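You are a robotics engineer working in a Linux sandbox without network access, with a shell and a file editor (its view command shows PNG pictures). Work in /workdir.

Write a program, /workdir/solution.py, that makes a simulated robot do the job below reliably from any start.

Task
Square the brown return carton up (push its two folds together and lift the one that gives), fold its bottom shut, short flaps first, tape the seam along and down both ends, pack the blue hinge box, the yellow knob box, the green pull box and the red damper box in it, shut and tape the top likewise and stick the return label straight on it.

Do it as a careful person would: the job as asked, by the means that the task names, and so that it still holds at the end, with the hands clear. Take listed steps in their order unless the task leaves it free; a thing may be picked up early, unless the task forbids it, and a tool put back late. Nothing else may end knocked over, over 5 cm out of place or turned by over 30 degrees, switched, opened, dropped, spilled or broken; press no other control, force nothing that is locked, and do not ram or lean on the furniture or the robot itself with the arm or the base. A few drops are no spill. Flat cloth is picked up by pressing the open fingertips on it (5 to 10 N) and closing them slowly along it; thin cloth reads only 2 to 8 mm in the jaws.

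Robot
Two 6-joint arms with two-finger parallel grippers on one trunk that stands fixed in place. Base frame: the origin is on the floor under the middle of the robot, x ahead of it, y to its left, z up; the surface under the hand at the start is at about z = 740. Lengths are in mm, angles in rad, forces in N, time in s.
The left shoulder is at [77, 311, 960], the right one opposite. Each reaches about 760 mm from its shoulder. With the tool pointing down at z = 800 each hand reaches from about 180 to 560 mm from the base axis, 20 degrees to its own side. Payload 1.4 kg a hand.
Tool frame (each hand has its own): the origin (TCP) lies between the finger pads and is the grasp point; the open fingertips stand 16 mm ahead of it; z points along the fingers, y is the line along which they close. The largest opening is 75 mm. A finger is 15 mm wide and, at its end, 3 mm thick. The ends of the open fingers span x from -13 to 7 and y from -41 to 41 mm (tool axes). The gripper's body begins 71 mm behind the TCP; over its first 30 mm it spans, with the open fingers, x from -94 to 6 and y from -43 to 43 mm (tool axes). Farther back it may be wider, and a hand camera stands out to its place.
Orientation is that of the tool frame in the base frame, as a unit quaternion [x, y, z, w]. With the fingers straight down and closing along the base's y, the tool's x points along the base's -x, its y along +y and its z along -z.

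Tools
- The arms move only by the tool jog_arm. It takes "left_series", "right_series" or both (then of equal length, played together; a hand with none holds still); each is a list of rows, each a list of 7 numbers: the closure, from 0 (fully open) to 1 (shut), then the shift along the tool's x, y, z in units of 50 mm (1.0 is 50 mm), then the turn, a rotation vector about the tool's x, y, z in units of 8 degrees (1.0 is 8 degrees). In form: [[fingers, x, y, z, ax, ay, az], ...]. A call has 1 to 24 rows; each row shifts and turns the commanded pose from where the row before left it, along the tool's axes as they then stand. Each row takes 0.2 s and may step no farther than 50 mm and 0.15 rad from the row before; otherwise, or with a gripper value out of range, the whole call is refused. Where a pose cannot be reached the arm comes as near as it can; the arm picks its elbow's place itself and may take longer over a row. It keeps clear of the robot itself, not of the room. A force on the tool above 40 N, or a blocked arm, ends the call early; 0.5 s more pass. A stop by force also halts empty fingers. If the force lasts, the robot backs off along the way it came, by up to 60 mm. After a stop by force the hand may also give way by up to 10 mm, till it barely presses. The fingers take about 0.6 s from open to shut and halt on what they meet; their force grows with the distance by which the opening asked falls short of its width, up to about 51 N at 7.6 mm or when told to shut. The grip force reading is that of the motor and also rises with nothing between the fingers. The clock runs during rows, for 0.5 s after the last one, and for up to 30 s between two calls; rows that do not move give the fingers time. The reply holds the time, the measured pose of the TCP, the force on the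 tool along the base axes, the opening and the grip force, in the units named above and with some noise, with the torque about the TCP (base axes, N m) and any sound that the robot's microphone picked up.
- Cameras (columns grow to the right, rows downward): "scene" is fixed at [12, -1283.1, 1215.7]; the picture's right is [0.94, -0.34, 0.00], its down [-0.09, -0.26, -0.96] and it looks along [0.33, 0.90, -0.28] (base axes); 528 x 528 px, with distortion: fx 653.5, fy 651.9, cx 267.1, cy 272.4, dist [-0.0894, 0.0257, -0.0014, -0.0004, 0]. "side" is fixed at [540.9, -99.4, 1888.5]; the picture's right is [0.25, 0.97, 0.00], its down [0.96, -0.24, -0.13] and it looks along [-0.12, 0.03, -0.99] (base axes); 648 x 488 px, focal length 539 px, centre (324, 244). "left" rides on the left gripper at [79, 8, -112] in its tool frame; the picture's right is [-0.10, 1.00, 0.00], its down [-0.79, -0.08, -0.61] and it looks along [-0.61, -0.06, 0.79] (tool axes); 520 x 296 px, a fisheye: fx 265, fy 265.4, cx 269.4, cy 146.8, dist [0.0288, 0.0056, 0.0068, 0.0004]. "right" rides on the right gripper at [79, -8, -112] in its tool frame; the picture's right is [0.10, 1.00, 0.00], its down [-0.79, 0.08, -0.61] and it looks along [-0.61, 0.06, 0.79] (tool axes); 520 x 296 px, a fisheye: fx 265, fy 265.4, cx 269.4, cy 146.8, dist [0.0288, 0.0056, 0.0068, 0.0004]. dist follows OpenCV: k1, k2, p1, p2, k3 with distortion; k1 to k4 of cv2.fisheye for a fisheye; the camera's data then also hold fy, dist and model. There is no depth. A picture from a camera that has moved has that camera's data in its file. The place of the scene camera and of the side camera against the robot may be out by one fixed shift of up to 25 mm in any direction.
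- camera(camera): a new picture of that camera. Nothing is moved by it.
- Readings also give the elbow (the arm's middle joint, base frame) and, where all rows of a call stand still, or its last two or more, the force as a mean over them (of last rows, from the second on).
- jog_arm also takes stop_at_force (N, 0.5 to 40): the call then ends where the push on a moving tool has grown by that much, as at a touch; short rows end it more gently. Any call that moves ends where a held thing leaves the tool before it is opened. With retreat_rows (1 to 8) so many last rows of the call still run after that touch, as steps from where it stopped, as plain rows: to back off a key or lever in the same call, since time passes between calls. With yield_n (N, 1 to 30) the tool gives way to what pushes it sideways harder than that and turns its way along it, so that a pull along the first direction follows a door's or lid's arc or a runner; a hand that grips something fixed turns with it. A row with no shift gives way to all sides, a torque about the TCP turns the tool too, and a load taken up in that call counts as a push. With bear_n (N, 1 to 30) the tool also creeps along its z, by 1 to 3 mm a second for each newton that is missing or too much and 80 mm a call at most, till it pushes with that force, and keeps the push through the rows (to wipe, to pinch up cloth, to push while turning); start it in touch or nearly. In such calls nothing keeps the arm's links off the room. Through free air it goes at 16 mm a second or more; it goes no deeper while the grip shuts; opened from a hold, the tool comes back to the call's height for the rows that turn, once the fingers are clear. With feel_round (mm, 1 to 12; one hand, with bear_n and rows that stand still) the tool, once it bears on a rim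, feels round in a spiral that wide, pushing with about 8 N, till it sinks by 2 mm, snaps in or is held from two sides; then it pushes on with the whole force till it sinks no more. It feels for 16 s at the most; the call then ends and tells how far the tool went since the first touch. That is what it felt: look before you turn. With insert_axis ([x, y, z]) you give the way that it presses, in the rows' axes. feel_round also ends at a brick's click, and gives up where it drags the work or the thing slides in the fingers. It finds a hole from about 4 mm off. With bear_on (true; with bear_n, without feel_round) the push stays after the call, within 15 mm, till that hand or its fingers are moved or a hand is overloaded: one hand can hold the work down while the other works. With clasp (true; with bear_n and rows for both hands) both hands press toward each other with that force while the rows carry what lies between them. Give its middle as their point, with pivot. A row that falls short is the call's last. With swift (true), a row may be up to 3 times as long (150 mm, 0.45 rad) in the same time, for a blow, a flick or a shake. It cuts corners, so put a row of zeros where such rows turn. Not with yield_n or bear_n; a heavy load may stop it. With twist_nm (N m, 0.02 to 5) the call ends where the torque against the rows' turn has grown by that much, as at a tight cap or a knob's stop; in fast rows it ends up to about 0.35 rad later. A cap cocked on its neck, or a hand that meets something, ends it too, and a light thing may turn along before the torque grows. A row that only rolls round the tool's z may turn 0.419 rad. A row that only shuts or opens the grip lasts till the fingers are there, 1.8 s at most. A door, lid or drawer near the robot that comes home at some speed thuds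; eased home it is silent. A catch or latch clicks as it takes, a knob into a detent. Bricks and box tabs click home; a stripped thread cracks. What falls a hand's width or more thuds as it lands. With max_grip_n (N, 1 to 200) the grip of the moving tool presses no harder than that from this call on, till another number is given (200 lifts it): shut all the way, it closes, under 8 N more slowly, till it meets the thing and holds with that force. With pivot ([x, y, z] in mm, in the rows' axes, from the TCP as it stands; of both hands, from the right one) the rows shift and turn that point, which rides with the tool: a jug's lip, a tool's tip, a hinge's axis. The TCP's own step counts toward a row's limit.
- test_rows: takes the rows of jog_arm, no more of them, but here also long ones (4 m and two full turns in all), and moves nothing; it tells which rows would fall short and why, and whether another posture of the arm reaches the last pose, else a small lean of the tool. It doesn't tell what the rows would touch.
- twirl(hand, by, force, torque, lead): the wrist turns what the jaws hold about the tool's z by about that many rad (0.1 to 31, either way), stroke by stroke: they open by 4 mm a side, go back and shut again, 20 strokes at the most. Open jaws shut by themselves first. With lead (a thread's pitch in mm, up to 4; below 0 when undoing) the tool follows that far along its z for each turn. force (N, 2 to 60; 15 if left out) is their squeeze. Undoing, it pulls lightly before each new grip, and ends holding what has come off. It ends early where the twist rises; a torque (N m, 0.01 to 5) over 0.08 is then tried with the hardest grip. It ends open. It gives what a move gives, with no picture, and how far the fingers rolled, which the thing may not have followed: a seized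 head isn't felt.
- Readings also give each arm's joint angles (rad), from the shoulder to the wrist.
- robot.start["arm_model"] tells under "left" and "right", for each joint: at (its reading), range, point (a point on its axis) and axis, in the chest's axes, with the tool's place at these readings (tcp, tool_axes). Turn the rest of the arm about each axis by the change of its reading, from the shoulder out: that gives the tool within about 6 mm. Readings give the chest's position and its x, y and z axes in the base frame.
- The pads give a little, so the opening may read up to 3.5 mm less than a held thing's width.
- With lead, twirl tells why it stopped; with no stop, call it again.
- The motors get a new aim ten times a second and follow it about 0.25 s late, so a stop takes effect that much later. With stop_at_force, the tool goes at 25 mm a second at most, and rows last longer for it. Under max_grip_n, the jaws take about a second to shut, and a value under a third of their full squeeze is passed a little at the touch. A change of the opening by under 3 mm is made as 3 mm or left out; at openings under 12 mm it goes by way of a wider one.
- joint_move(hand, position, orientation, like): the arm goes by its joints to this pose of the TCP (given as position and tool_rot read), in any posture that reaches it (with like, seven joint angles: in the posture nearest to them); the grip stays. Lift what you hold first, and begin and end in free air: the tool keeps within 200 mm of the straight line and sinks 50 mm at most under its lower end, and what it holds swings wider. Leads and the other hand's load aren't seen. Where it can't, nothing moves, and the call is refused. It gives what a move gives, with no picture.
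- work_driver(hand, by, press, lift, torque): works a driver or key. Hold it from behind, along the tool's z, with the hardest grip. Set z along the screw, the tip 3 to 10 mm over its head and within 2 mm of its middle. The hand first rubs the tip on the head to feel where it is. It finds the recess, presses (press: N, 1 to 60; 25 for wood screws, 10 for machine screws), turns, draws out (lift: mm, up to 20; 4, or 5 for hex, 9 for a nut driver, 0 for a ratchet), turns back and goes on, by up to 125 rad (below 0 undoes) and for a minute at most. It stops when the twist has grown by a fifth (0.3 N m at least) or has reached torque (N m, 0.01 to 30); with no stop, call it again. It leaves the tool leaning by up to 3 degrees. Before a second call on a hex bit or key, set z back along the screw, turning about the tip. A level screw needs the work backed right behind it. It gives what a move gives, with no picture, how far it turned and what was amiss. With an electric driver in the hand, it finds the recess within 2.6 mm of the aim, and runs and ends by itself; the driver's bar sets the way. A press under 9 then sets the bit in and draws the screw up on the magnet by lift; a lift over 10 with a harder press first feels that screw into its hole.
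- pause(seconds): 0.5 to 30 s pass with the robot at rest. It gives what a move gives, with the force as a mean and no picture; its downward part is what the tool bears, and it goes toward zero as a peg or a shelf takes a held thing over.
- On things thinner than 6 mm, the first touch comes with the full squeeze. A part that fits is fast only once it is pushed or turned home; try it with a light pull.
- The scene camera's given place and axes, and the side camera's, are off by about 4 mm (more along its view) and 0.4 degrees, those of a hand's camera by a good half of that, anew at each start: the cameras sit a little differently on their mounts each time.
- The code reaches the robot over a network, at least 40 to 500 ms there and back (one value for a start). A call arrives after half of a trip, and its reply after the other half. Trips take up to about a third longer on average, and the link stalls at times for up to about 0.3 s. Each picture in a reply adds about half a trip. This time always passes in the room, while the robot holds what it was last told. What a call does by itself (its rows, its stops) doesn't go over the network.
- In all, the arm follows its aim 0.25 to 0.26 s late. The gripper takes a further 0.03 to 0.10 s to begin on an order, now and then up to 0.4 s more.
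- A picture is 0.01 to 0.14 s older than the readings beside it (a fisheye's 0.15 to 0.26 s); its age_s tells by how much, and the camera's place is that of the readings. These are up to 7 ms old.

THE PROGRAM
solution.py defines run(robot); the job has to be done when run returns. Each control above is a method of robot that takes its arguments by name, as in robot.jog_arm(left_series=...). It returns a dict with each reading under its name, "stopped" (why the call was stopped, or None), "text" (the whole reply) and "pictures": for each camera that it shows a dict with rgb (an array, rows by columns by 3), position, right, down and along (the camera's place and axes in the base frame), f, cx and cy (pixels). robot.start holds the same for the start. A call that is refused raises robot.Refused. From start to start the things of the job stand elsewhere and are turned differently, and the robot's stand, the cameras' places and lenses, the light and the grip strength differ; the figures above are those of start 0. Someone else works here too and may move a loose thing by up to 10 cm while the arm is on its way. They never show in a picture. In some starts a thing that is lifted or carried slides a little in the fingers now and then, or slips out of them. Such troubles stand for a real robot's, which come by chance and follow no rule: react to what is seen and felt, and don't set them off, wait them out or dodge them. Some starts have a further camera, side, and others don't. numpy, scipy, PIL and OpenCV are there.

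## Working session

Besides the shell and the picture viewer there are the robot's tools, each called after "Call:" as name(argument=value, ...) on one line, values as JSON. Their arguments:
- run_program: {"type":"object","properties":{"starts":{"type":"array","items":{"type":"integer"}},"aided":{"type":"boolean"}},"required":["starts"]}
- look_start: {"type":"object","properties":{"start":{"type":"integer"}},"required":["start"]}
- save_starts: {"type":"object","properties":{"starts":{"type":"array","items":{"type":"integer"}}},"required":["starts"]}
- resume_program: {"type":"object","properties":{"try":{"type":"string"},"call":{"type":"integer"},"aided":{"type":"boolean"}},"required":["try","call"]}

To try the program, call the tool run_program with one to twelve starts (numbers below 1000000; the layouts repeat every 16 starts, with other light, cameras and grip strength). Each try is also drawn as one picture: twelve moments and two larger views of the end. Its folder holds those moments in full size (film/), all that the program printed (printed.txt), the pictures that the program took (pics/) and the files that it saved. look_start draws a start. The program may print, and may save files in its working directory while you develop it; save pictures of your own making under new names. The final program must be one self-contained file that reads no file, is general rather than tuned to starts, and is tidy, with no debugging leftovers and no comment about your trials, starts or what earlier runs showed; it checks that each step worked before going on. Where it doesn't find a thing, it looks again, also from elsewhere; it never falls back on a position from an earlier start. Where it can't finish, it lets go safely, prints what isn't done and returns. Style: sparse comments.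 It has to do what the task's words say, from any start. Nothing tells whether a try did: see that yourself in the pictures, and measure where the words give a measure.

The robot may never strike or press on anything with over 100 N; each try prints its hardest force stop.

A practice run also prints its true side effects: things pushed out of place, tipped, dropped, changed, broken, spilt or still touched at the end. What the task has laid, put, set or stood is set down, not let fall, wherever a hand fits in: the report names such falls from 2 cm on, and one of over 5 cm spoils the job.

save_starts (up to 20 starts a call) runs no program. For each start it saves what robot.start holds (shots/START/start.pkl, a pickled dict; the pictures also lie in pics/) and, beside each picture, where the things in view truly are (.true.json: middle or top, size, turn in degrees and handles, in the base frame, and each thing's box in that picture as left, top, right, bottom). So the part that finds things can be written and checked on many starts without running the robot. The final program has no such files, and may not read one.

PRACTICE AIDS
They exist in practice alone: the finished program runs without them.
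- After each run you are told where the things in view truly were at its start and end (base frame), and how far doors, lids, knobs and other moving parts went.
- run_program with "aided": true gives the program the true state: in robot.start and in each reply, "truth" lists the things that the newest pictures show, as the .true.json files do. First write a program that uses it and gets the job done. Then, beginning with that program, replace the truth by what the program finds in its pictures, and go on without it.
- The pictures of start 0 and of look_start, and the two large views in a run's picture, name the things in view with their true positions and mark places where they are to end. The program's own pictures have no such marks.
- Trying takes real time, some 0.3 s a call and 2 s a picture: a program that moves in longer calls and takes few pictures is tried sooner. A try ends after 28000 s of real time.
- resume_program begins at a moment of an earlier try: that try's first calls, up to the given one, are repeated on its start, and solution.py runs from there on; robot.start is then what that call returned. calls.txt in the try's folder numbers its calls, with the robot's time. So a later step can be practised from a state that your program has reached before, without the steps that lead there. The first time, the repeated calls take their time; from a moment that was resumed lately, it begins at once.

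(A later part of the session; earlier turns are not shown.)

```bash
cd /workdir && ls && wc -l src/*.py
```

```text
__pycache__
aid.py
cal.py
cal2.py
cal3.py
cal4.py
crop.py
dev.py
dry.py
ed.py
endsheet.py
exp_flip2.py
exp_long.py
exp_over.py
exp_square.py
exp_stand.py
exp_tape1.py
exp_tape2.py
final.py
final_114.py
final_122.py
flaplib.py
fliplib.py
fr.py
gunlib.py
la
lastpics.py
lay.py
lb
lg
lib.py
lib0.py
ll
mk.py
mk_final.py
mm
mock.py
ov.py
pics
prog.py
rangepics.py
runs
sheet.py
shots
sol_aid.py
solution.py
src
src_087
src_103
src_104
src_107
src_113
src_114
src_122
start0
stub_probe.py
sv.py
t.py
t10.py
t11.py
t12.py
t13.py
t14.py
t15.py
t16.py
t17.py
t18.py
t19.py
t2.py
t20.py
t21.py
t22.py
t23.py
t24.py
t25.py
t26.py
t27.py
t28.py
t29.py
t3.py
t30.py
t31.py
t32.py
t33.py
t34.py
t35.py
t36.py
t37.py
t38.py
t39.py
t4.py
t40.py
t41.py
t42.py
t43.py
t44.py
t45.py
t46.py
t5.py
t6.py
t7.py
t8.py
t9.py
tr.py
v
   176 src/a_geom.py
   171 src/b_arm.py
   193 src/c_rig.py
   269 src/d_sight.py
   107 src/e_things.py
   323 src/g_eyes.py
   384 src/h_job.py
   260 src/i_tape.py
   205 src/j_pack.py
   113 src/k_label.py
    85 src/m_work.py
  2286 total
```

```bash
cd /workdir && cat src/h_job.py
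```

```text
# ---------------------------------------------------------------- the job

LOW_TIP, PIN_TIP = vec(0, -39, 16), vec(0, -3, 15)
# Where each box goes in the carton, and by what angle the hand leans in to clear the wall there.
SLOTS = {'blue': (33, 12, 9, 10), 'yellow': (34, 12, 47, 10), 'green': (-31, 12, 7, -6), 'red': (-31, 12, 37, -6)}
LEG, END = 58, HALF_L + ROLLER_RADIUS
ALOFT = Aim(vec(330, 560, 1150), down(35, 50))
TAPE_SPOTS = [place(433, y, TABLE, yaw) for y, yaw in ((-85, 5), (-75, 6), (-65, 7), (-55, 7.5))]
PACK_SPOT = place(412, 30, TABLE, 7)


class Job(Eyes):
    stance = gun_home = None
    packed, labelled, pin_height = frozenset(), False, 5

    def press(self, arm, aim, force):
        """Comes down on aim and tells the height at which it bears."""
        self.go(arm, aim, aim.push(-force * Z), step=4)
        return arm.pose(aim.at)[2]

    # laying the flat carton ready

    def flat_room(self, poses, *skip, beside=0):
        """The room round the flat carton at each x, y and yaw of its middle, with some more beside its left fold."""
        face = vec(*product(np.linspace(-186 - beside, 186, 13), np.linspace(-127, 127, 8), [6]))
        points = np.array([place(x, y, TABLE, yaw)(face) for x, y, yaw in poses])
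        return np.min([distance(points, block).min(1) for block in self.blocks('carton', *skip)]
                      + [self.inside_table(points.mean(1)) - 80], 0)

    def flat_merit(self, pose, *skip):
        """Above 0 where the carton can be squared; larger is better."""
        x, y, yaw = pose
        middle = place(x, y, TABLE, yaw)
        flat = Place(middle(-75, 0, 0), middle.R)
        merit = min(520 - x, y + 60, 150 - y, 2 * (15 - abs(yaw + 90)), self.flat_room(vec(pose), *skip, beside=50)[0] + 6,
                    self.inside_table(flat(0, -127, 0)) - 20)
        if merit < -15:
            return merit - 100
        return min(merit, self.ease(self.right, [self.lifter(flat, 0, 0).by(30 * flat.R[:, 0])], 0, ['carton', 'table', *skip]) + 5,
                   self.ease(self.left, [self.pin(flat, -142, 0), self.pin(flat, -119, 0, 25)], 1, ['carton', 'table', *skip]))

    def drag(self, start, end, gape):
        """Slides the flat carton with a fingertip of each hand pressed on it."""
        spots = [place(x, y, TABLE + 9, yaw) for x, y, yaw in ramp(start, start, end, step=(8, 8, 3))]

        def touches(arm, x, y, swing, some=slice(None)):
            lean = np.interp(max(norm((spot(x, y, 0) - arm.base)[:2]) for spot in (spots[0], spots[-1])), (420, 660), (0, 45))
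            return [Aim(spot(x, y, 0), down(heading(spot(x, y, 0) - arm.base) + swing * arm.sign, lean), vec(4, 0, 16))
                    for spot in spots[some]]

        def rate(option):
            paths = {arm: touches(arm, sign * option[0], sign * option[1], option[2], slice(None, None, max(len(spots) // 3, 1)))
                     for arm, sign in zip(self.arms, (1, -1))}
            uncrossed = min(a.point[1] - b.point[1] for a, b in zip(*paths.values()))
            return min(uncrossed, *[self.ease(arm, [a], 1, ['carton', 'table'], [b]) for arm in self.arms
                                    for a, b in zip(paths[arm], paths[self.other(arm)])])

        spreads = [x for x in (-150, 150, -110, 110, -60, 60) if abs(x) <= max(60, 15 + 150 * cos(gape))]
        x, y, swing = choose(product(spreads, (0, 80, -80, 100), (0, -30)), rate, 25, 5, 'to slide the carton')
        paths = {arm: touches(arm, sign * x, sign * y, swing) for arm, sign in zip(self.arms, (1, -1))}
        self.rest(self.right)
        for arm, path in paths.items():
            self.travel(arm, path[0].by((40 + 150 * sin(gape)) * Z), 1)
        self.move({arm: [path[0].by(4 * Z), path[0].push(-5 * Z)] for arm, path in paths.items()}, step=12)
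        self.move({arm: [b.push(2.5 * unit(b.point - a.point) - 5 * Z) for a, b in zip(path, path[1:])] for arm, path in paths.items()})
        self.note('drag', I(start), I(end), x, y, swing); self.st('dragged', *self.arms)
        self.move({arm: [path[-1].push(-5 * Z), path[-1], path[-1].by((50 + gape) * Z)] for arm, path in paths.items()}, step=15)
        self.carton = place(*end[:2], TABLE, end[2] + 90)
        self.enter('carton', place(*self.carton(0, 75, 0), end[2]))

    def find_flat(self):
        """The unsquared carton's place, and by what angle it gapes if it has been lifted before."""
        if not self.stance:
            return self.find('carton', *self.arms), 0
        self.find_carton(SPRUNG)
        return place(*self.carton(0, -75 * sin(self.shear), 0), self.carton.yaw - 90), 90 + self.shear

    def lay_ready(self):
        """Slides the flat carton to where both hands can work on it."""
        for tries in range(8):
            flat, gape = self.find_flat()
            now = vec(*flat(75, 0, 0)[:2], wrap(flat.yaw + 90) - 90)
            if gape > 45 or self.flat_merit(now) > -2 * tries:
                return flat, gape
            goals = sorted(product(range(425, 510, 10), range(-40, 145, 10), range(-99, -80, 3)),
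                           key=lambda goal: norm(goal - now) + 4 * abs(goal[2] + 90))
            goal = choose(goals, self.flat_merit, 15, -np.inf, 'to square the carton')
            if self.flat_merit(goal) < 5:
                goal = choose(sorted(goals, key=lambda goal: goal[1]), lambda goal: self.flat_merit(goal, *BOXES), 12, 0,
                              'to square the carton')
                self.make_room(place(*goal[:2], TABLE, goal[2]).block((-250, -145, 0), (200, 145, 1)))
            nodes = np.vstack([now, goal, (now + goal) / 2 + self.random.uniform(-1, 1, (150, 3)) * (90, 120, abs(now - goal)[2] / 2 + 5)])
            for skip in ((), BOXES):
                need = min(8, *self.flat_room(nodes[:2], *skip)) - 3
                path = shortest(nodes, vec(.1, .1, .35), lambda poses: self.flat_room(poses, *skip) > need)
                if path is not None:
                    break
            else:
                raise Trouble('there is no way to slide the carton')
            self.drag(now, now + (path[1] - now) * min(1, 45 / (abs(path[1] - now)[2] + 1)), gape)
        raise Trouble('the flat carton does not slide into place')

    # squaring

    @staticmethod
    def pin(flat, y, z, lean=0):
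        return Aim(flat(0, y, z), flat.R @ turn(Y, -lean) @ down(0, 0, 35), PIN_TIP)

    @staticmethod
    def lifter(flat, angle, off=3, force=2):
        wall = Place(flat(110, -105, 0), flat.R @ turn(Y, -angle))
        return Aim(wall(np.interp(angle, (0, 50), (140, 128)), 0, -off), flat.R @ down(90, 0, 42), LOW_TIP,
                   force * wall.R[:, 2] - max(cos(angle), 0) * flat.R[:, 0])

    def pin_flat(self, flat, gape):
        """Sets the left fingertips on the ledge of the lower bottom flap."""
        left = self.left
        self.travel(left, self.pin(flat, -142, 40), 1)
        if not gape:
            self.check_stayed('carton', *self.arms)
        self.go(left, self.pin(flat, -142, 10), step=15)
        floor = self.press(left, self.pin(flat, -142, 0), 2) - TABLE
        pressed = self.press(left, self.pin(flat, -142, 0), 8)
        y, z = (-113, floor + 10) if gape > 14 else (-119, floor + self.pin_height)
        self.go(left, self.pin(flat, -142, 0), self.pin(flat, -142, z + 4), self.pin(flat, -136, z), step=3)
        self.settle(left)
        self.go(left, self.pin(flat, y, z), step=3)
        self.note('pin free', left.pose(PIN_TIP)[2] - TABLE - floor)
        ledge = self.press(left, self.pin(flat, y, floor + 3), 8) - pressed
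        self.note('ledge', ledge)
        if abs(ledge - 3) > 1.8:
            self.pin_height += 1.2 * np.sign(3 - ledge)
            self.go(left, self.pin(flat, y, z), self.pin(flat, -142, 70), step=12)
            raise Miss('the ledge was missed')

    def get_under(self, flat, gape):
        """Pins the carton and slides a right finger under its right fold; tells where the carton then lies."""
        right = self.right
        under = (self.lifter(flat, gape, 15) if gape > 14 else self.lifter(flat, 0, 0)).push(NONE).by(4 * flat.R[:, 1])
        outside = under.by((45 if gape > 14 else 26) * flat.R[:, 0])
        self.travel(right, outside.by(60 * Z), 0)
        self.pin_flat(flat, gape)
        self.go(right, outside.by(12 * Z), step=20)
        if gape > 14:
            self.go(right, outside, under, step=8)
            return flat
        floor = self.press(right, outside, 2) - TABLE
        for level in floor + vec(1.5, 0, -1.5):
            self.go(right, outside.by((floor + 4) * Z), outside.by(level * Z), step=3)
            self.settle(right)
            self.go(right, under.by(level * Z), step=4)
            self.note('floor', floor, right.pose(LOW_TIP)[2] - TABLE - floor); self.st('under', right)
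            if right.pose(LOW_TIP)[2] < TABLE + floor + 2.6:  # any higher, it is between the layers
                break
        return Place(flat(0, 4, floor), flat.R)

    def lift_wall(self, flat, angles, force):
        """Goes a stretch at a time, and stops if the pinning fingertips have dropped off their flap."""
        left, right = self.arms
        pinned = left.pose(PIN_TIP)[2]
        for i in range(0, len(angles), 4):
            self.go(right, *[self.lifter(flat, a, force=force) for a in angles[i:i + 4]], step=8)
            self.note('pin', angles[i], round(left.pose(PIN_TIP)[2] - pinned, 1))
            if left.pose(PIN_TIP)[2] < pinned - 1.8:
                self.go(right, right.aim.push(NONE).by(45 * flat.R[:, 0]), step=12)
                raise Trouble('the fingertips slipped off the flap')

    def square(self):
        left, right = self.arms
        flat, gape = self.lay_ready()
        flat = self.get_under(flat, gape)
        self.stance = SPRUNG
        self.carton_lies(place(*flat.p, flat.yaw + 90), LEGS)
        self.lift_wall(flat, np.arange(max(gape - 5, 4), 105, 5), 2)
        held = left.aim.about(PIN_TIP + 6 * X)
        leaning = held._replace(R=turn(flat.R[:, 1], -25) @ held.R)
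        self.go(left, leaning, swing=4)
        self.lift_wall(flat, range(110, 136, 5), 3)
        self.tell()
        self.wait(20)
        self.go(right, *[self.lifter(flat, a, 8, 0) for a in range(135, 80, -10)], self.lifter(flat, 80, 8, 0).back(60), step=15)
        loose = leaning.push(NONE)
        self.go(left, loose, loose.by(5 * Z), loose.by(flat.R @ vec(0, -25, 20)), step=12)
        self.find_carton(Stance(LEGS, True))

    # turning the carton over

    def pinch_flap(self, length, spot):
        """Pinches the lying carton's upper flap; gives the arm and its way to tip the carton onto spot."""
        lying = self.carton
        first, last = lying((length + FLAP) / 2, 0, 0), spot(-HALF_W, 0, 0)

        def lifting(pitch, arm, slant, y):
            part, aside, lift, bend = (np.interp(pitch, (0, 20, 35, 45, 70, 80, 90), column) for column in (
                (0, .18, .4, .55, 1, 1, 1), (0, 0, 0, .1, 1, 1, 1), (0, 0, 20, 35, 35, 12, 0), (15, 8, 5, 5, 5, 0, 0)))
            R = turn(Z, lying.yaw + aside * wrap(spot.yaw - lying.yaw)) @ turn(Y, pitch)
            edge = first + lying.R @ ((last - first) @ lying.R * (part, aside, 0)) + lift * Z
            hinge = Place(edge + R @ vec(-length, y * arm.sign, 155), R @ turn(Y, bend))
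            return Aim(hinge(28 - FLAP, 0, 0), hinge.R @ turn(Z, -slant * arm.sign) @ frame(X, arm.sign * Y))

        def way(grip):
            outside = lifting(0, *grip).back(20 + 50 / cos(grip[1])).by(-17 * Z)
            return [outside] + [lifting(pitch, *grip) for pitch in range(0, 91, 5)]

        grip = choose(product(self.arms[::-1], (35, 45, 25, 55), (20, 40)), lambda grip: self.ease(grip[0], way(grip), 1, ['carton']),
                      15, -8, 'to stand the carton up')
        arm, aims = grip[0], way(grip)
        self.rest(self.other(arm))
        self.travel(arm, aims[0], .2)
        self.go(arm, aims[1].by(-12 * Z), aims[1], step=10)
        self.grip(arm, 1)
        self.st('pinched', arm)
        return arm, aims

    def stand_up(self, length, spot):
        arm, aims = self.pinch_flap(length, spot)
        stances = Stance(length), Stance(length, True)
        try:
            if arm.opening < 1.5:
                raise Miss('the flap was missed')
            arm.laden = True
            self.go(arm, *aims[2:], step=14, swing=5)
            arm.laden = False
            self.grip(arm, .5)
            self.go(arm, arm.tipped(aims[-1].back(72).by(8 * Z), 22), step=14)
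            self.carton_stands(spot, length, FLAP)
        except Miss:
            self.note('MISS carton')
            arm.laden = False
            self.grip(arm, .2)
            self.go(arm, arm.aim.back(70), step=14)
            self.carton_lies(place(*(arm.pose(TIP)[:2] + (length / 2, 0)), TABLE, self.carton.yaw), length)
            self.room['carton'].append(self.carton.block((-120, -130, 0), (120, 130, length + FLAP)))
        self.find_carton(*stances)

    def stand_bottom_up(self):
        """A carton that leans is first squared once more, or its flaps would jam."""
        if self.shear < -6.5:
            with suppress(Trouble):
                self.attempt(partial(self.handle, self.left, 'carton', self.square))
        self.stand_up(LEGS, self.tape_spot)

    def clamp(self, middle, spot, gap, force, load=NONE):
        """Aims for a fingertip of each hand on the carton's two short walls."""
        return {arm: Aim(middle + spot.R[:, 1] * arm.sign * (HALF_L + gap), down(np.clip(spot.yaw, -10, 10), 12, -50 * arm.sign),
                         vec(6, -3 * arm.sign, 15), load - spot.R[:, 1] * arm.sign * force) for arm in self.arms}

    def carry(self, clamps, step):
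        self.move({arm: [clamp[arm] for clamp in clamps] for arm in self.arms}, step=step)

    def close_in(self, middle, spot, force):
        for arm, aim in self.clamp(middle, spot, 35, 0).items():
            self.travel(arm, aim, 1)
        self.carry([self.clamp(middle, spot, 4, 0), self.clamp(middle, spot, 0, force)], 8)

    def tip_over(self):
        """Clamps the carton between two fingertips and lets it swing over its far edge, away from the robot."""
        self.find_carton(Stance(LEGS, *SHUT))
        spot = self.carton
        edge = choose(range(385, 300, -10), lambda x: distance(
            spot([(x - spot.p[0] + BASE + FLAP, y, 0) for y in (-HALF_L, HALF_L)]), self.room['card'][0]).min(),
            15, -np.inf, 'to tip the carton') - spot.p[0]

        def middle(x, tilt):
            return spot(x * X + turn(Y, tilt) @ vec(-HALF_W - 48, 0, 145))

        self.close_in(middle(HALF_W, 0), spot, 7)
        self.st('clamp', *self.arms)
        self.carry([self.clamp(middle(HALF_W, tilt), spot, 0, 7) for tilt in (2, 4, 7, 10, 14, 18, 22)]
                   + [self.clamp(middle(edge, 22), spot, 0, 7)], 14)
        self.carry([self.clamp(middle(edge, tilt), spot, 0, 7, -.8 * Z) for tilt in range(24, 91, 3)], 12)
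        self.carry([self.clamp(middle(edge, 90), spot, gap, 0) for gap in (0, 35)], 12)
        self.carton_lies(Place(spot(edge + (BASE + FLAP) / 2, 0, 0), spot.R), BASE)
        self.find_carton(Stance(BASE, True), Stance(LEGS, *SHUT))

    def shift(self, goal, height, tries):
        """Slides the standing carton between two fingertips."""
        start = self.carton
        z, squeeze, drag = (100, 5, .3) if height == LEGS else (82, 9 + 2 * tries, 1.3)
        self.close_in(start(0, 0, z), start, squeeze)
        spots = [place(x, y, TABLE, yaw) for x, y, yaw in ramp(*[(*s.p[:2], s.yaw) for s in (start, goal)], step=(10, 10, 1.5))]
        self.carry([self.clamp(spot(0, 0, z), spot, 0, squeeze, drag * unit(goal.p - start.p)) for spot in spots], 12)
        self.follow({arm: [aim] * 4 for arm, aim in self.clamp(goal(0, 0, z), goal, 0, squeeze).items()}, free=True, most=3)
        self.st('shifted', *self.arms)
        self.carry([self.clamp(goal(0, 0, z), goal, gap, 0) for gap in (0, 35)], 12)
        self.carton_stands(goal, height, 2 * self.room['carton'][0][1][2] - height)

    def stand_at(self, goal, height, slack=1, suits=lambda spot: True):
        """Sees to it that the carton stands close to goal."""
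        for tries in range(4):
            off = np.r_[goal.local(self.carton.p)[:2], self.carton.yaw - goal.yaw]
            self.note('off', off)
            if (np.abs(off) < slack * vec(12, 15, 2.5)).all() and suits(self.carton):
                break
            self.shift(goal, height, tries)
            self.find_carton(Stance(height, False, [self.shorts.mean()], [self.longs.mean()]))
        if norm(goal.p - self.carton.p) > 40:
            raise Trouble('the carton does not slide into place')

    # flaps

    def fold_short(self, height):
        """Bends the short flaps far enough in for them to stay level; the left one may meet the contents."""
        self.stand_at(self.tape_spot, height, 1.5)
        rim, most = self.rim(height), {self.left: 152 if height == LEGS else 100, self.right: 152}

        def pusher(arm, angle, off=0, force=0):
            hinge = flap(rim, LEFT if arm is self.left else RIGHT, angle)
            lean, early = np.interp(angle, (0, 100, 150), (50, 35, 26)), np.interp(angle, (25, 95), (1, 0))
            R = rim.R @ turn(Y, -30 * early) @ down(-90 * arm.sign, lean) @ turn(Z, -90 * early * arm.sign)
            return Aim(hinge(CARD + off + 2 * cos(angle), 0, 60), R, TIP, -force * hinge.R[:, 0])

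        for arm in self.arms:
            self.travel(arm, pusher(arm, 0, 45), 1)
        self.move({arm: [pusher(arm, 0, 8)] for arm in self.arms}, step=15)
        self.move({arm: [pusher(arm, min(a, most[arm]), 0, np.interp(a, (0, 20, 130, 150), (0, 3, 3, 5)))
                         for a in range(0, 153, 8)] for arm in self.arms}, step=12)
        self.st('short', *self.arms); self.tell()
        self.wait(25)
        self.move({arm: [pusher(arm, min(a, most[arm]), off) for a, off in ((140, 2), (110, 8), (95, 12), (95, 50))]
                   for arm in self.arms}, step=14)
        self.move({arm: [arm.tipped(arm.aim.by(50 * arm.sign * rim.R[:, 1] + 55 * Z), 10)] for arm in self.arms})
        self.tell()
        self.find_carton(Stance(height, shorts=(90, 60, 0)))

    def long_pusher(self, arm, height, angle, y, off=0, force=0):
        hinge = flap(self.rim(height), FAR if arm is self.left else NEAR, angle)
        R = self.carton.R @ turn(Y, -5 if arm is self.left else 0) @ down(-90 * arm.sign, 45)
        return Aim(hinge(CARD + off + 4 * cos(angle), y, 58), R, TIP, -force * hinge.R[:, 0])

    def crease_long(self, height):
        """Folds the near flap and bends the far one in; each hand in turn keeps the carton in place."""
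        left, right = self.arms
        rim = self.rim(height)

        def pinch(angle, moment=0):
            hinge = flap(rim, FAR, angle)
            return Aim(hinge(CARD / 2, 78, 48), hinge.R @ down(-90, 55), torque=-moment * rim.R[:, 1])

        astride = Aim(rim(HALF_W - 12, 66, -1), rim.R @ down(-90, 50), vec(6, 0, 16))
        self.travel(left, left.tipped(astride.by(rim.R @ vec(7, 20, 100)), 12), .5)
        self.travel(right, self.long_pusher(right, height, 0, -45, 45), 1)
        self.go(left, astride.by(rim.R @ vec(7, 12, 40)), astride.by(7 * rim.R[:, 0]).push(-1.5 * Z), step=12)
        left.closure = 1 - 26 / OPENING
        self.move({left: [astride.push(-1.5 * Z)], right: [self.long_pusher(right, height, 0, -45, 2)]}, step=10)
        self.follow({left: [astride] * 4})
        self.st('astride', *self.arms); self.tell()
        angles = range(0, 91, 5)
        force = {a: np.interp(a, (0, 10, 30, 60), (0, 7, 7, 5)) for a in angles}
        self.follow({left: [astride.push(-force[a] * cos(a) * rim.R[:, 0]) for a in angles],
                     right: [self.long_pusher(right, height, a, np.interp(a, (50, 90), (-45, -10)), 0, force[a]) for a in angles]},
                    gain=.5)
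        self.st('near', *self.arms); self.tell()
        self.move({left: [astride], right: [self.long_pusher(right, height, 90, -10, 0, 14)]})
        self.go(left, pinch(0), step=12)
        self.grip(left, 1)
        self.go(left, *[pinch(a, min(.45, a * .04)) for a in range(0, 71, 10)], step=8, swing=4)
        self.tell()
        self.go(left, pinch(55, .25), pinch(36), step=8, swing=4)
        self.grip(left, .7)
        self.st('rolled', left); self.tell()
        self.go(left, pinch(36).back(25).by(rim.R @ vec(0, 10, 45)), step=15)
        left.closure = 1
        self.go(left, left.tipped(self.long_pusher(left, height, 30, 65, 25).by(25 * Z), 18), self.long_pusher(left, height, 30, 45, 15))

    def fold_long(self, height):
        """Presses the long flaps down for long enough that they stay well bent."""
        left, right = self.arms
        self.stand_at(self.tape_spot, height, 1.5)
        if self.longs.min() < 20:
            self.crease_long(height)
        else:
            self.travel(right, self.long_pusher(right, height, 30, -10, 25), 1)
            self.travel(left, self.long_pusher(left, height, 30, 45, 25), 1)
            self.go(right, *[self.long_pusher(right, height, a, -10, 0, max(a - 48, 0) / 3) for a in range(30, 91, 10)], step=8)
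        self.go(left, *[self.long_pusher(left, height, a, 45, 0, np.clip((a - 40) / 4, 0, 9)) for a in range(30, 91, 10)], step=8)
        self.st('far', *self.arms); self.tell()
        self.wait(10)
        self.move({arm: [self.long_pusher(arm, height, a, y, off) for a, off in ((90, 0), (75, 0), (60, 3), (40, 25))]
                   for arm, y in ((left, 45), (right, -10))}, step=12)
        self.move({arm: [arm.tipped(arm.aim.back(50), 12)] for arm in self.arms})
        self.carton_stands(self.carton, height, 55)
        self.tell()
        self.find_carton(Stance(height, False, (90,), (52, 33, 0)))
```

```bash
cd /workdir && cat src/m_work.py; cat lg; ./lg 133_start102 short2 long2 | cut -c1-260 | head -120
```

```text
    # the whole job

    def steps(self):
        """Each step's name, its work and, unless the work checks itself, a test of the result."""
        def closing(end, height):
            return [(f'fold the {end} short flaps', lambda: self.fold_short(height), lambda: self.shorts.min() > 35),
                    (f'fold the {end} long flaps', lambda: self.fold_long(height), lambda: self.longs.min() > 45),
                    (f'tape the {end}', lambda: self.tape(height),
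                     lambda: self.stance == Stance(height, *SHUT) and self.tape_shown(height) > .75)]

        return [('find the things', self.survey),
                ('lay the tape gun ready', self.park_gun),
                ('square the carton', lambda: self.handle(self.left, 'carton', self.square), lambda: self.stance and abs(self.shear) < 15),
                ('stand it bottom up', self.stand_bottom_up, lambda: not self.stance.lying),
                *closing('bottom', LEGS),
                ('lay the boxes ready', lambda: self.make_room(PACK_SPOT.block((-100, -130, 0), (100, 170, 1)), True)),
                ('tip the carton over', self.tip_over, lambda: self.stance.lying),
                ('stand it on its bottom', lambda: self.stand_up(BASE, PACK_SPOT), lambda: not self.stance.lying),
                *[(f'pack the {name} box', partial(self.pack, name)) for name in SLOTS],
                *closing('top', BASE),
                ('slide the carton aside', self.last_stand),
                ('put the tape gun back', self.return_gun, self.gun_is_back),
                ('stick the label on', self.stick_label),
                ('take the hands away', lambda: self.rest(*self.arms))]

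    def let_go(self):
        """Sets down what the hands hold and draws them clear."""
        for arm in self.arms:
            with suppress(Trouble):
                if arm.adrift:
                    arm.rebase()
                    self.resync(arm)
                if not arm.weight or arm.opening < 3:
                    arm.hold()
                    self.grip(arm, min(arm.closure, max(1 - (arm.opening + 15) / OPENING, 0)))
                ways = [arm.aim.push(NONE).back(back).by(up * Z) for back, up in ((50, 15), (25, 45), (0, 70))]
                self.go(arm, choose(ways, lambda aim: self.ease(arm, [aim], None, ['carton'], None), 10, -20, 'to draw back'), step=12)
        if self.right.weight:
            with suppress(Trouble):
                self.travel(self.left, ALOFT)
        for arm in self.arms:
            with suppress(Trouble):
                if arm.weight:
                    self.put_back()
        for arm in self.arms[::-1]:
            with suppress(Trouble):
                self.rest(arm)

    def attempt(self, work, done=None):
        for _ in range(4):
            reason = 'the result does not hold'
            try:
                work()
                if done is None:
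                    return
            except (Trouble, ValueError, IndexError) as trouble:
                self.note('TROUBLE', trouble, [f.name for f in __import__('traceback').extract_tb(trouble.__traceback__)][1:7])
                reason = trouble
                self.let_go()
                if self.stance:
                    self.find_carton(self.stance)
            if done and done():
                return
            self.note('AGAIN', reason)
        raise Trouble(reason)

    def work(self):
        steps = self.steps()
        for i, (_, *step) in enumerate(steps):
            try:
                self.attempt(*step)
            except Exception as trouble:
                print(f'Stopped: {trouble}. Not done: {", ".join(step[0] for step in steps[i:])}.')
                self.stance = None
                with suppress(Trouble):
                    if self.gun_home and norm(self.places['gun'].p - self.gun_home.p) > 20:
                        self.attempt(self.return_gun)
                self.let_go()
                return
        print('The carton is packed, taped and labelled.')


def run(robot):
    Job(robot).work()
#!/usr/bin/env python3
# lg run from to [grep]
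import sys,re,glob
for d in sorted(glob.glob(f'/workdir/runs/{sys.argv[1]}*')):
    L=open(d+'/log.txt').read().split('\n'); a,b=sys.argv[2:4]; g=sys.argv[4] if len(sys.argv)>4 else '.'
    i=next((i for i,l in enumerate(L) if l.endswith('CHECKPOINT '+a)),-1 if a=='-' else None)
    if i is None: continue
    j=next((j for j,l in enumerate(L) if j>i and l.endswith('CHECKPOINT '+b)),len(L)); print('==',d.split('/')[-1])
    for l in L[i+1:j]:
        if l and not l.startswith(' ') and re.search(g,l): print(re.sub(r'\[ ','[',re.sub(r' +',' ',re.sub(r'^\[(\d+) \d+s\]',r'\1',l)))[:150])
== 133_start102
982 off [1.2 -0.1 1.1]
990 astride l [498 -11 845] miss [-5 -1 -2] [0 0 -1] F [4 0 1] o 26
990 astride r [344 -51 904] miss [1 1 -2] [0 0 0] F [-2 0 1] o 0
991 carton [511 -80 792] yaw -84 tilt 90 | bb 90 fb 90 lb 90 lt 83 lw 92 rb 90 rt 94 rw 92
1010 near l [495 -12 843] miss [-2 0 0] [0 0 0] F [2 0 2] o 26
1010 near r [424 -67 861] miss [-8 -10 -13] [-2 3 -1] F [5 5 8] o 0
1011 carton [514 -79 792] yaw -83 tilt 90 | bb 90 bt 30 fb 90 ft 1 lb 90 lt 86 lw 91 rb 90 rt 94 rw 92
1016 carton [482 -108 798] yaw -88 tilt 92 | bb 90 bt 57 fb 90 ft 15 lb 90 lt 88 lw 91 rb 90 rt 94 rw 91
1018 rolled l [474 0 896] miss [0 -2 -12] [2 -1 0] F [-1 2 2] o 23
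1019 carton [480 -113 792] yaw -87 tilt 90 | bb 90 bt 61 fb 90 ft 3 lb 90 lt 88 lw 91 rb 90 rt 94 rw 91
1022 far l [452 -22 844] miss [-6 -16 4] [-3 -1 -3] F [0 3 12] o 0
1022 far r [398 -103 817] miss [18 26 31] [7 -4 1] F [1 0 6] o 0
1023 carton [457 -103 792] yaw -77 tilt 90 | bb 90 bt 64 fb 90 ft 8 lb 90 lt 88 lw 91 rb 90 rt 94 rw 91
1027 carton [457 -103 792] yaw -76 tilt 90 | bb 90 bt 35 fb 90 ft 3 lb 90 lt 86 lw 91 rb 90 rt 94 rw 91
1047 shell [382 -121 14 -1 6 90 38 98] err [0 -1 0 0 2 4 3 4] q72
1047 AGAIN the result does not hold
1047 off [-53.6 -31.2 9. ]
1055 shifted l [426 26 827] miss [-3 2 -5] [0 1 0] F [-1 5 1] o 0
1055 shifted r [441 -195 824] miss [2 -3 -2] [-1 0 0] F [3 -9 0] o 0
1076 shell [435 -83 4 0 6 92 36 99] err [0 1 -1 1 3 6 1 5] q80
1076 off [2.2 2.1 -0.7]
1084 astride l [496 -12 843] miss [0 0 1] [0 -1 0] F [1 0 0] o 26
1084 astride r [347 -45 904] miss [1 1 -2] [0 0 0] F [-2 0 0] o 0
1085 carton [511 -79 792] yaw -85 tilt 90 | bb 90 bt 34 fb 90 ft 3 lb 90 lt 86 lw 91 rb 90 rt 94 rw 91
1104 near l [499 -18 847] miss [-3 6 -3] [1 1 0] F [-4 -1 0] o 27
1104 near r [418 -69 851] miss [0 -5 -3] [-1 1 0] F [4 5 8] o 0
1105 carton [493 -92 792] yaw -83 tilt 90 | bb 90 bt 53 fb 90 lb 90 lt 88 lw 91 rb 90 rt 94 rw 91
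1110 carton [480 -107 797] yaw -88 tilt 92 | bb 90 bt 63 fb 90 ft 14 lb 90 lt 88 lw 91 rb 90 rt 94 rw 91
1112 rolled l [474 -4 894] miss [3 2 -9] [2 -3 1] F [-3 2 4] o 21
1113 carton [478 -116 792] yaw -89 tilt 90 | bb 90 bt 63 fb 90 ft 5 lb 90 lt 88 lw 91 rb 90 rt 94 rw 91
1116 far l [455 -23 843] miss [-6 -13 5] [-2 -1 -3] F [4 2 11] o 0
1116 far r [398 -100 815] miss [19 26 33] [7 -4 1] F [0 2 6] o 0
1117 carton [457 -104 792] yaw -78 tilt 90 | bb 90 bt 66 fb 90 ft 8 lb 90 lt 88 lw 91 rb 90 rt 94 rw 91
1121 carton [457 -102 792] yaw -77 tilt 90 | bb 90 bt 35 fb 90 ft 3 lb 90 lt 86 lw 91 rb 90 rt 94 rw 91
1141 shell [382 -118 13 -1 5 91 38 98] err [1 0 0 0 2 5 2 4] q73
1141 AGAIN the result does not hold
1141 off [-53.4 -28.2 7.8]
1149 shifted l [429 25 828] miss [-6 3 -6] [1 1 0] F [0 7 2] o 0
1149 shifted r [440 -195 824] miss [3 -3 -2] [-1 0 0] F [0 -9 1] o 0
1170 shell [434 -85 4 -1 5 91 37 98] err [0 -1 0 -1 2 5 2 5] q77
1170 off [1.1 -0.4 -0.8]
1178 astride l [496 -15 843] miss [0 0 1] [0 -1 0] F [-1 0 1] o 26
1178 astride r [345 -49 905] miss [1 2 -2] [0 0 0] F [-2 0 0] o 0
1179 carton [510 -80 792] yaw -86 tilt 90 | bb 90 bt 35 fb 90 ft 3 lb 90 lt 86 lw 91 rb 90 rt 94 rw 91
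1198 near l [502 -15 844] miss [-6 0 -1] [0 1 -1] F [-3 -2 0] o 27
1198 near r [415 -73 851] miss [1 -4 -3] [0 1 -1] F [3 3 7] o 0
1199 carton [495 -83 792] yaw -83 tilt 90 | bb 90 bt 40 fb 90 lb 90 lt 87 lw 91 rb 90 rt 94 rw 91
1204 carton [482 -103 803] yaw -87 tilt 94 | bb 90 bt 57 fb 90 ft 15 lb 90 lt 88 lw 91 rb 90 rt 94 rw 91
1206 rolled l [472 -8 896] miss [5 4 -12] [2 -2 1] F [-3 2 4] o 21
1207 carton [476 -110 792] yaw -87 tilt 90 | bb 90 bt 62 fb 90 ft 3 lb 90 lt 88 lw 91 rb 90 rt 94 rw 91
1210 far l [449 -25 845] miss [-1 -14 3] [-2 -2 -3] F [0 5 13] o 0
1210 far r [396 -102 816] miss [20 25 32] [7 -4 0] F [0 1 6] o 0
1211 carton [454 -100 792] yaw -77 tilt 90 | bb 90 bt 65 fb 90 ft 8 lb 90 lt 88 lw 91 rb 90 rt 94 rw 91
1215 carton [454 -103 792] yaw -77 tilt 90 | bb 90 bt 36 fb 90 ft 3 lb 90 lt 87 lw 91 rb 90 rt 93 rw 91
1235 shell [380 -120 14 -1 5 91 42 98] err [1 -1 1 0 2 5 6 4] q70
1235 AGAIN the result does not hold
1235 off [-56.1 -29.9 8.7]
1243 shifted l [429 25 828] miss [-6 3 -6] [0 1 0] F [2 7 2] o 0
1243 shifted r [439 -195 824] miss [4 -3 -2] [-1 -1 0] F [0 -9 0] o 0
1264 shell [435 -83 3 0 6 92 38 98] err [2 0 1 0 3 5 2 5] q81
1264 off [2.4 1.5 -1.5]
1272 astride l [499 -14 843] miss [-1 0 1] [0 0 0] F [2 -1 0] o 26
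1272 astride r [347 -45 905] miss [2 2 -3] [0 0 0] F [-2 0 0] o 0
1273 carton [510 -81 792] yaw -87 tilt 90 | bb 90 bt 36 fb 90 ft 3 lb 90 lt 87 lw 91 rb 90 rt 93 rw 91
1292 near l [503 -13 844] miss [-5 0 -1] [0 1 -1] F [-3 0 0] o 26
1292 near r [420 -68 854] miss [-2 -6 -6] [-1 2 -1] F [4 3 8] o 0
1293 carton [496 -81 792] yaw -83 tilt 90 | bb 90 bt 44 fb 90 lb 90 lt 87 lw 91 rb 90 rt 93 rw 91
1298 carton [481 -105 800] yaw -89 tilt 93 | bb 90 bt 57 fb 90 ft 15 lb 90 lt 88 lw 91 rb 90 rt 93 rw 91
1300 rolled l [474 -5 894] miss [4 3 -10] [2 -3 1] F [-3 1 2] o 22
1301 carton [477 -111 792] yaw -89 tilt 90 | bb 90 bt 62 fb 90 ft 5 lb 90 lt 88 lw 91 rb 90 rt 93 rw 91
1304 far l [452 -24 846] miss [-2 -14 2] [-2 -2 -3] F [1 4 16] o 0
1304 far r [397 -100 816] miss [20 25 32] [7 -4 0] F [0 0 5] o 0
1305 carton [455 -99 792] yaw -79 tilt 90 | bb 90 bt 66 fb 90 ft 8 lb 90 lt 88 lw 91 rb 90 rt 93 rw 91
1309 carton [455 -100 792] yaw -78 tilt 90 | bb 90 bt 37 fb 90 ft 3 lb 90 lt 87 lw 91 rb 90 rt 93 rw 91
1329 shell [380 -115 13 -2 7 93 38 98] err [1 -1 1 -1 4 7 2 5] q75
1329 AGAIN the result does not hold
1329 Traceback (most recent call last):
prog.Trouble: the result does not hold
```

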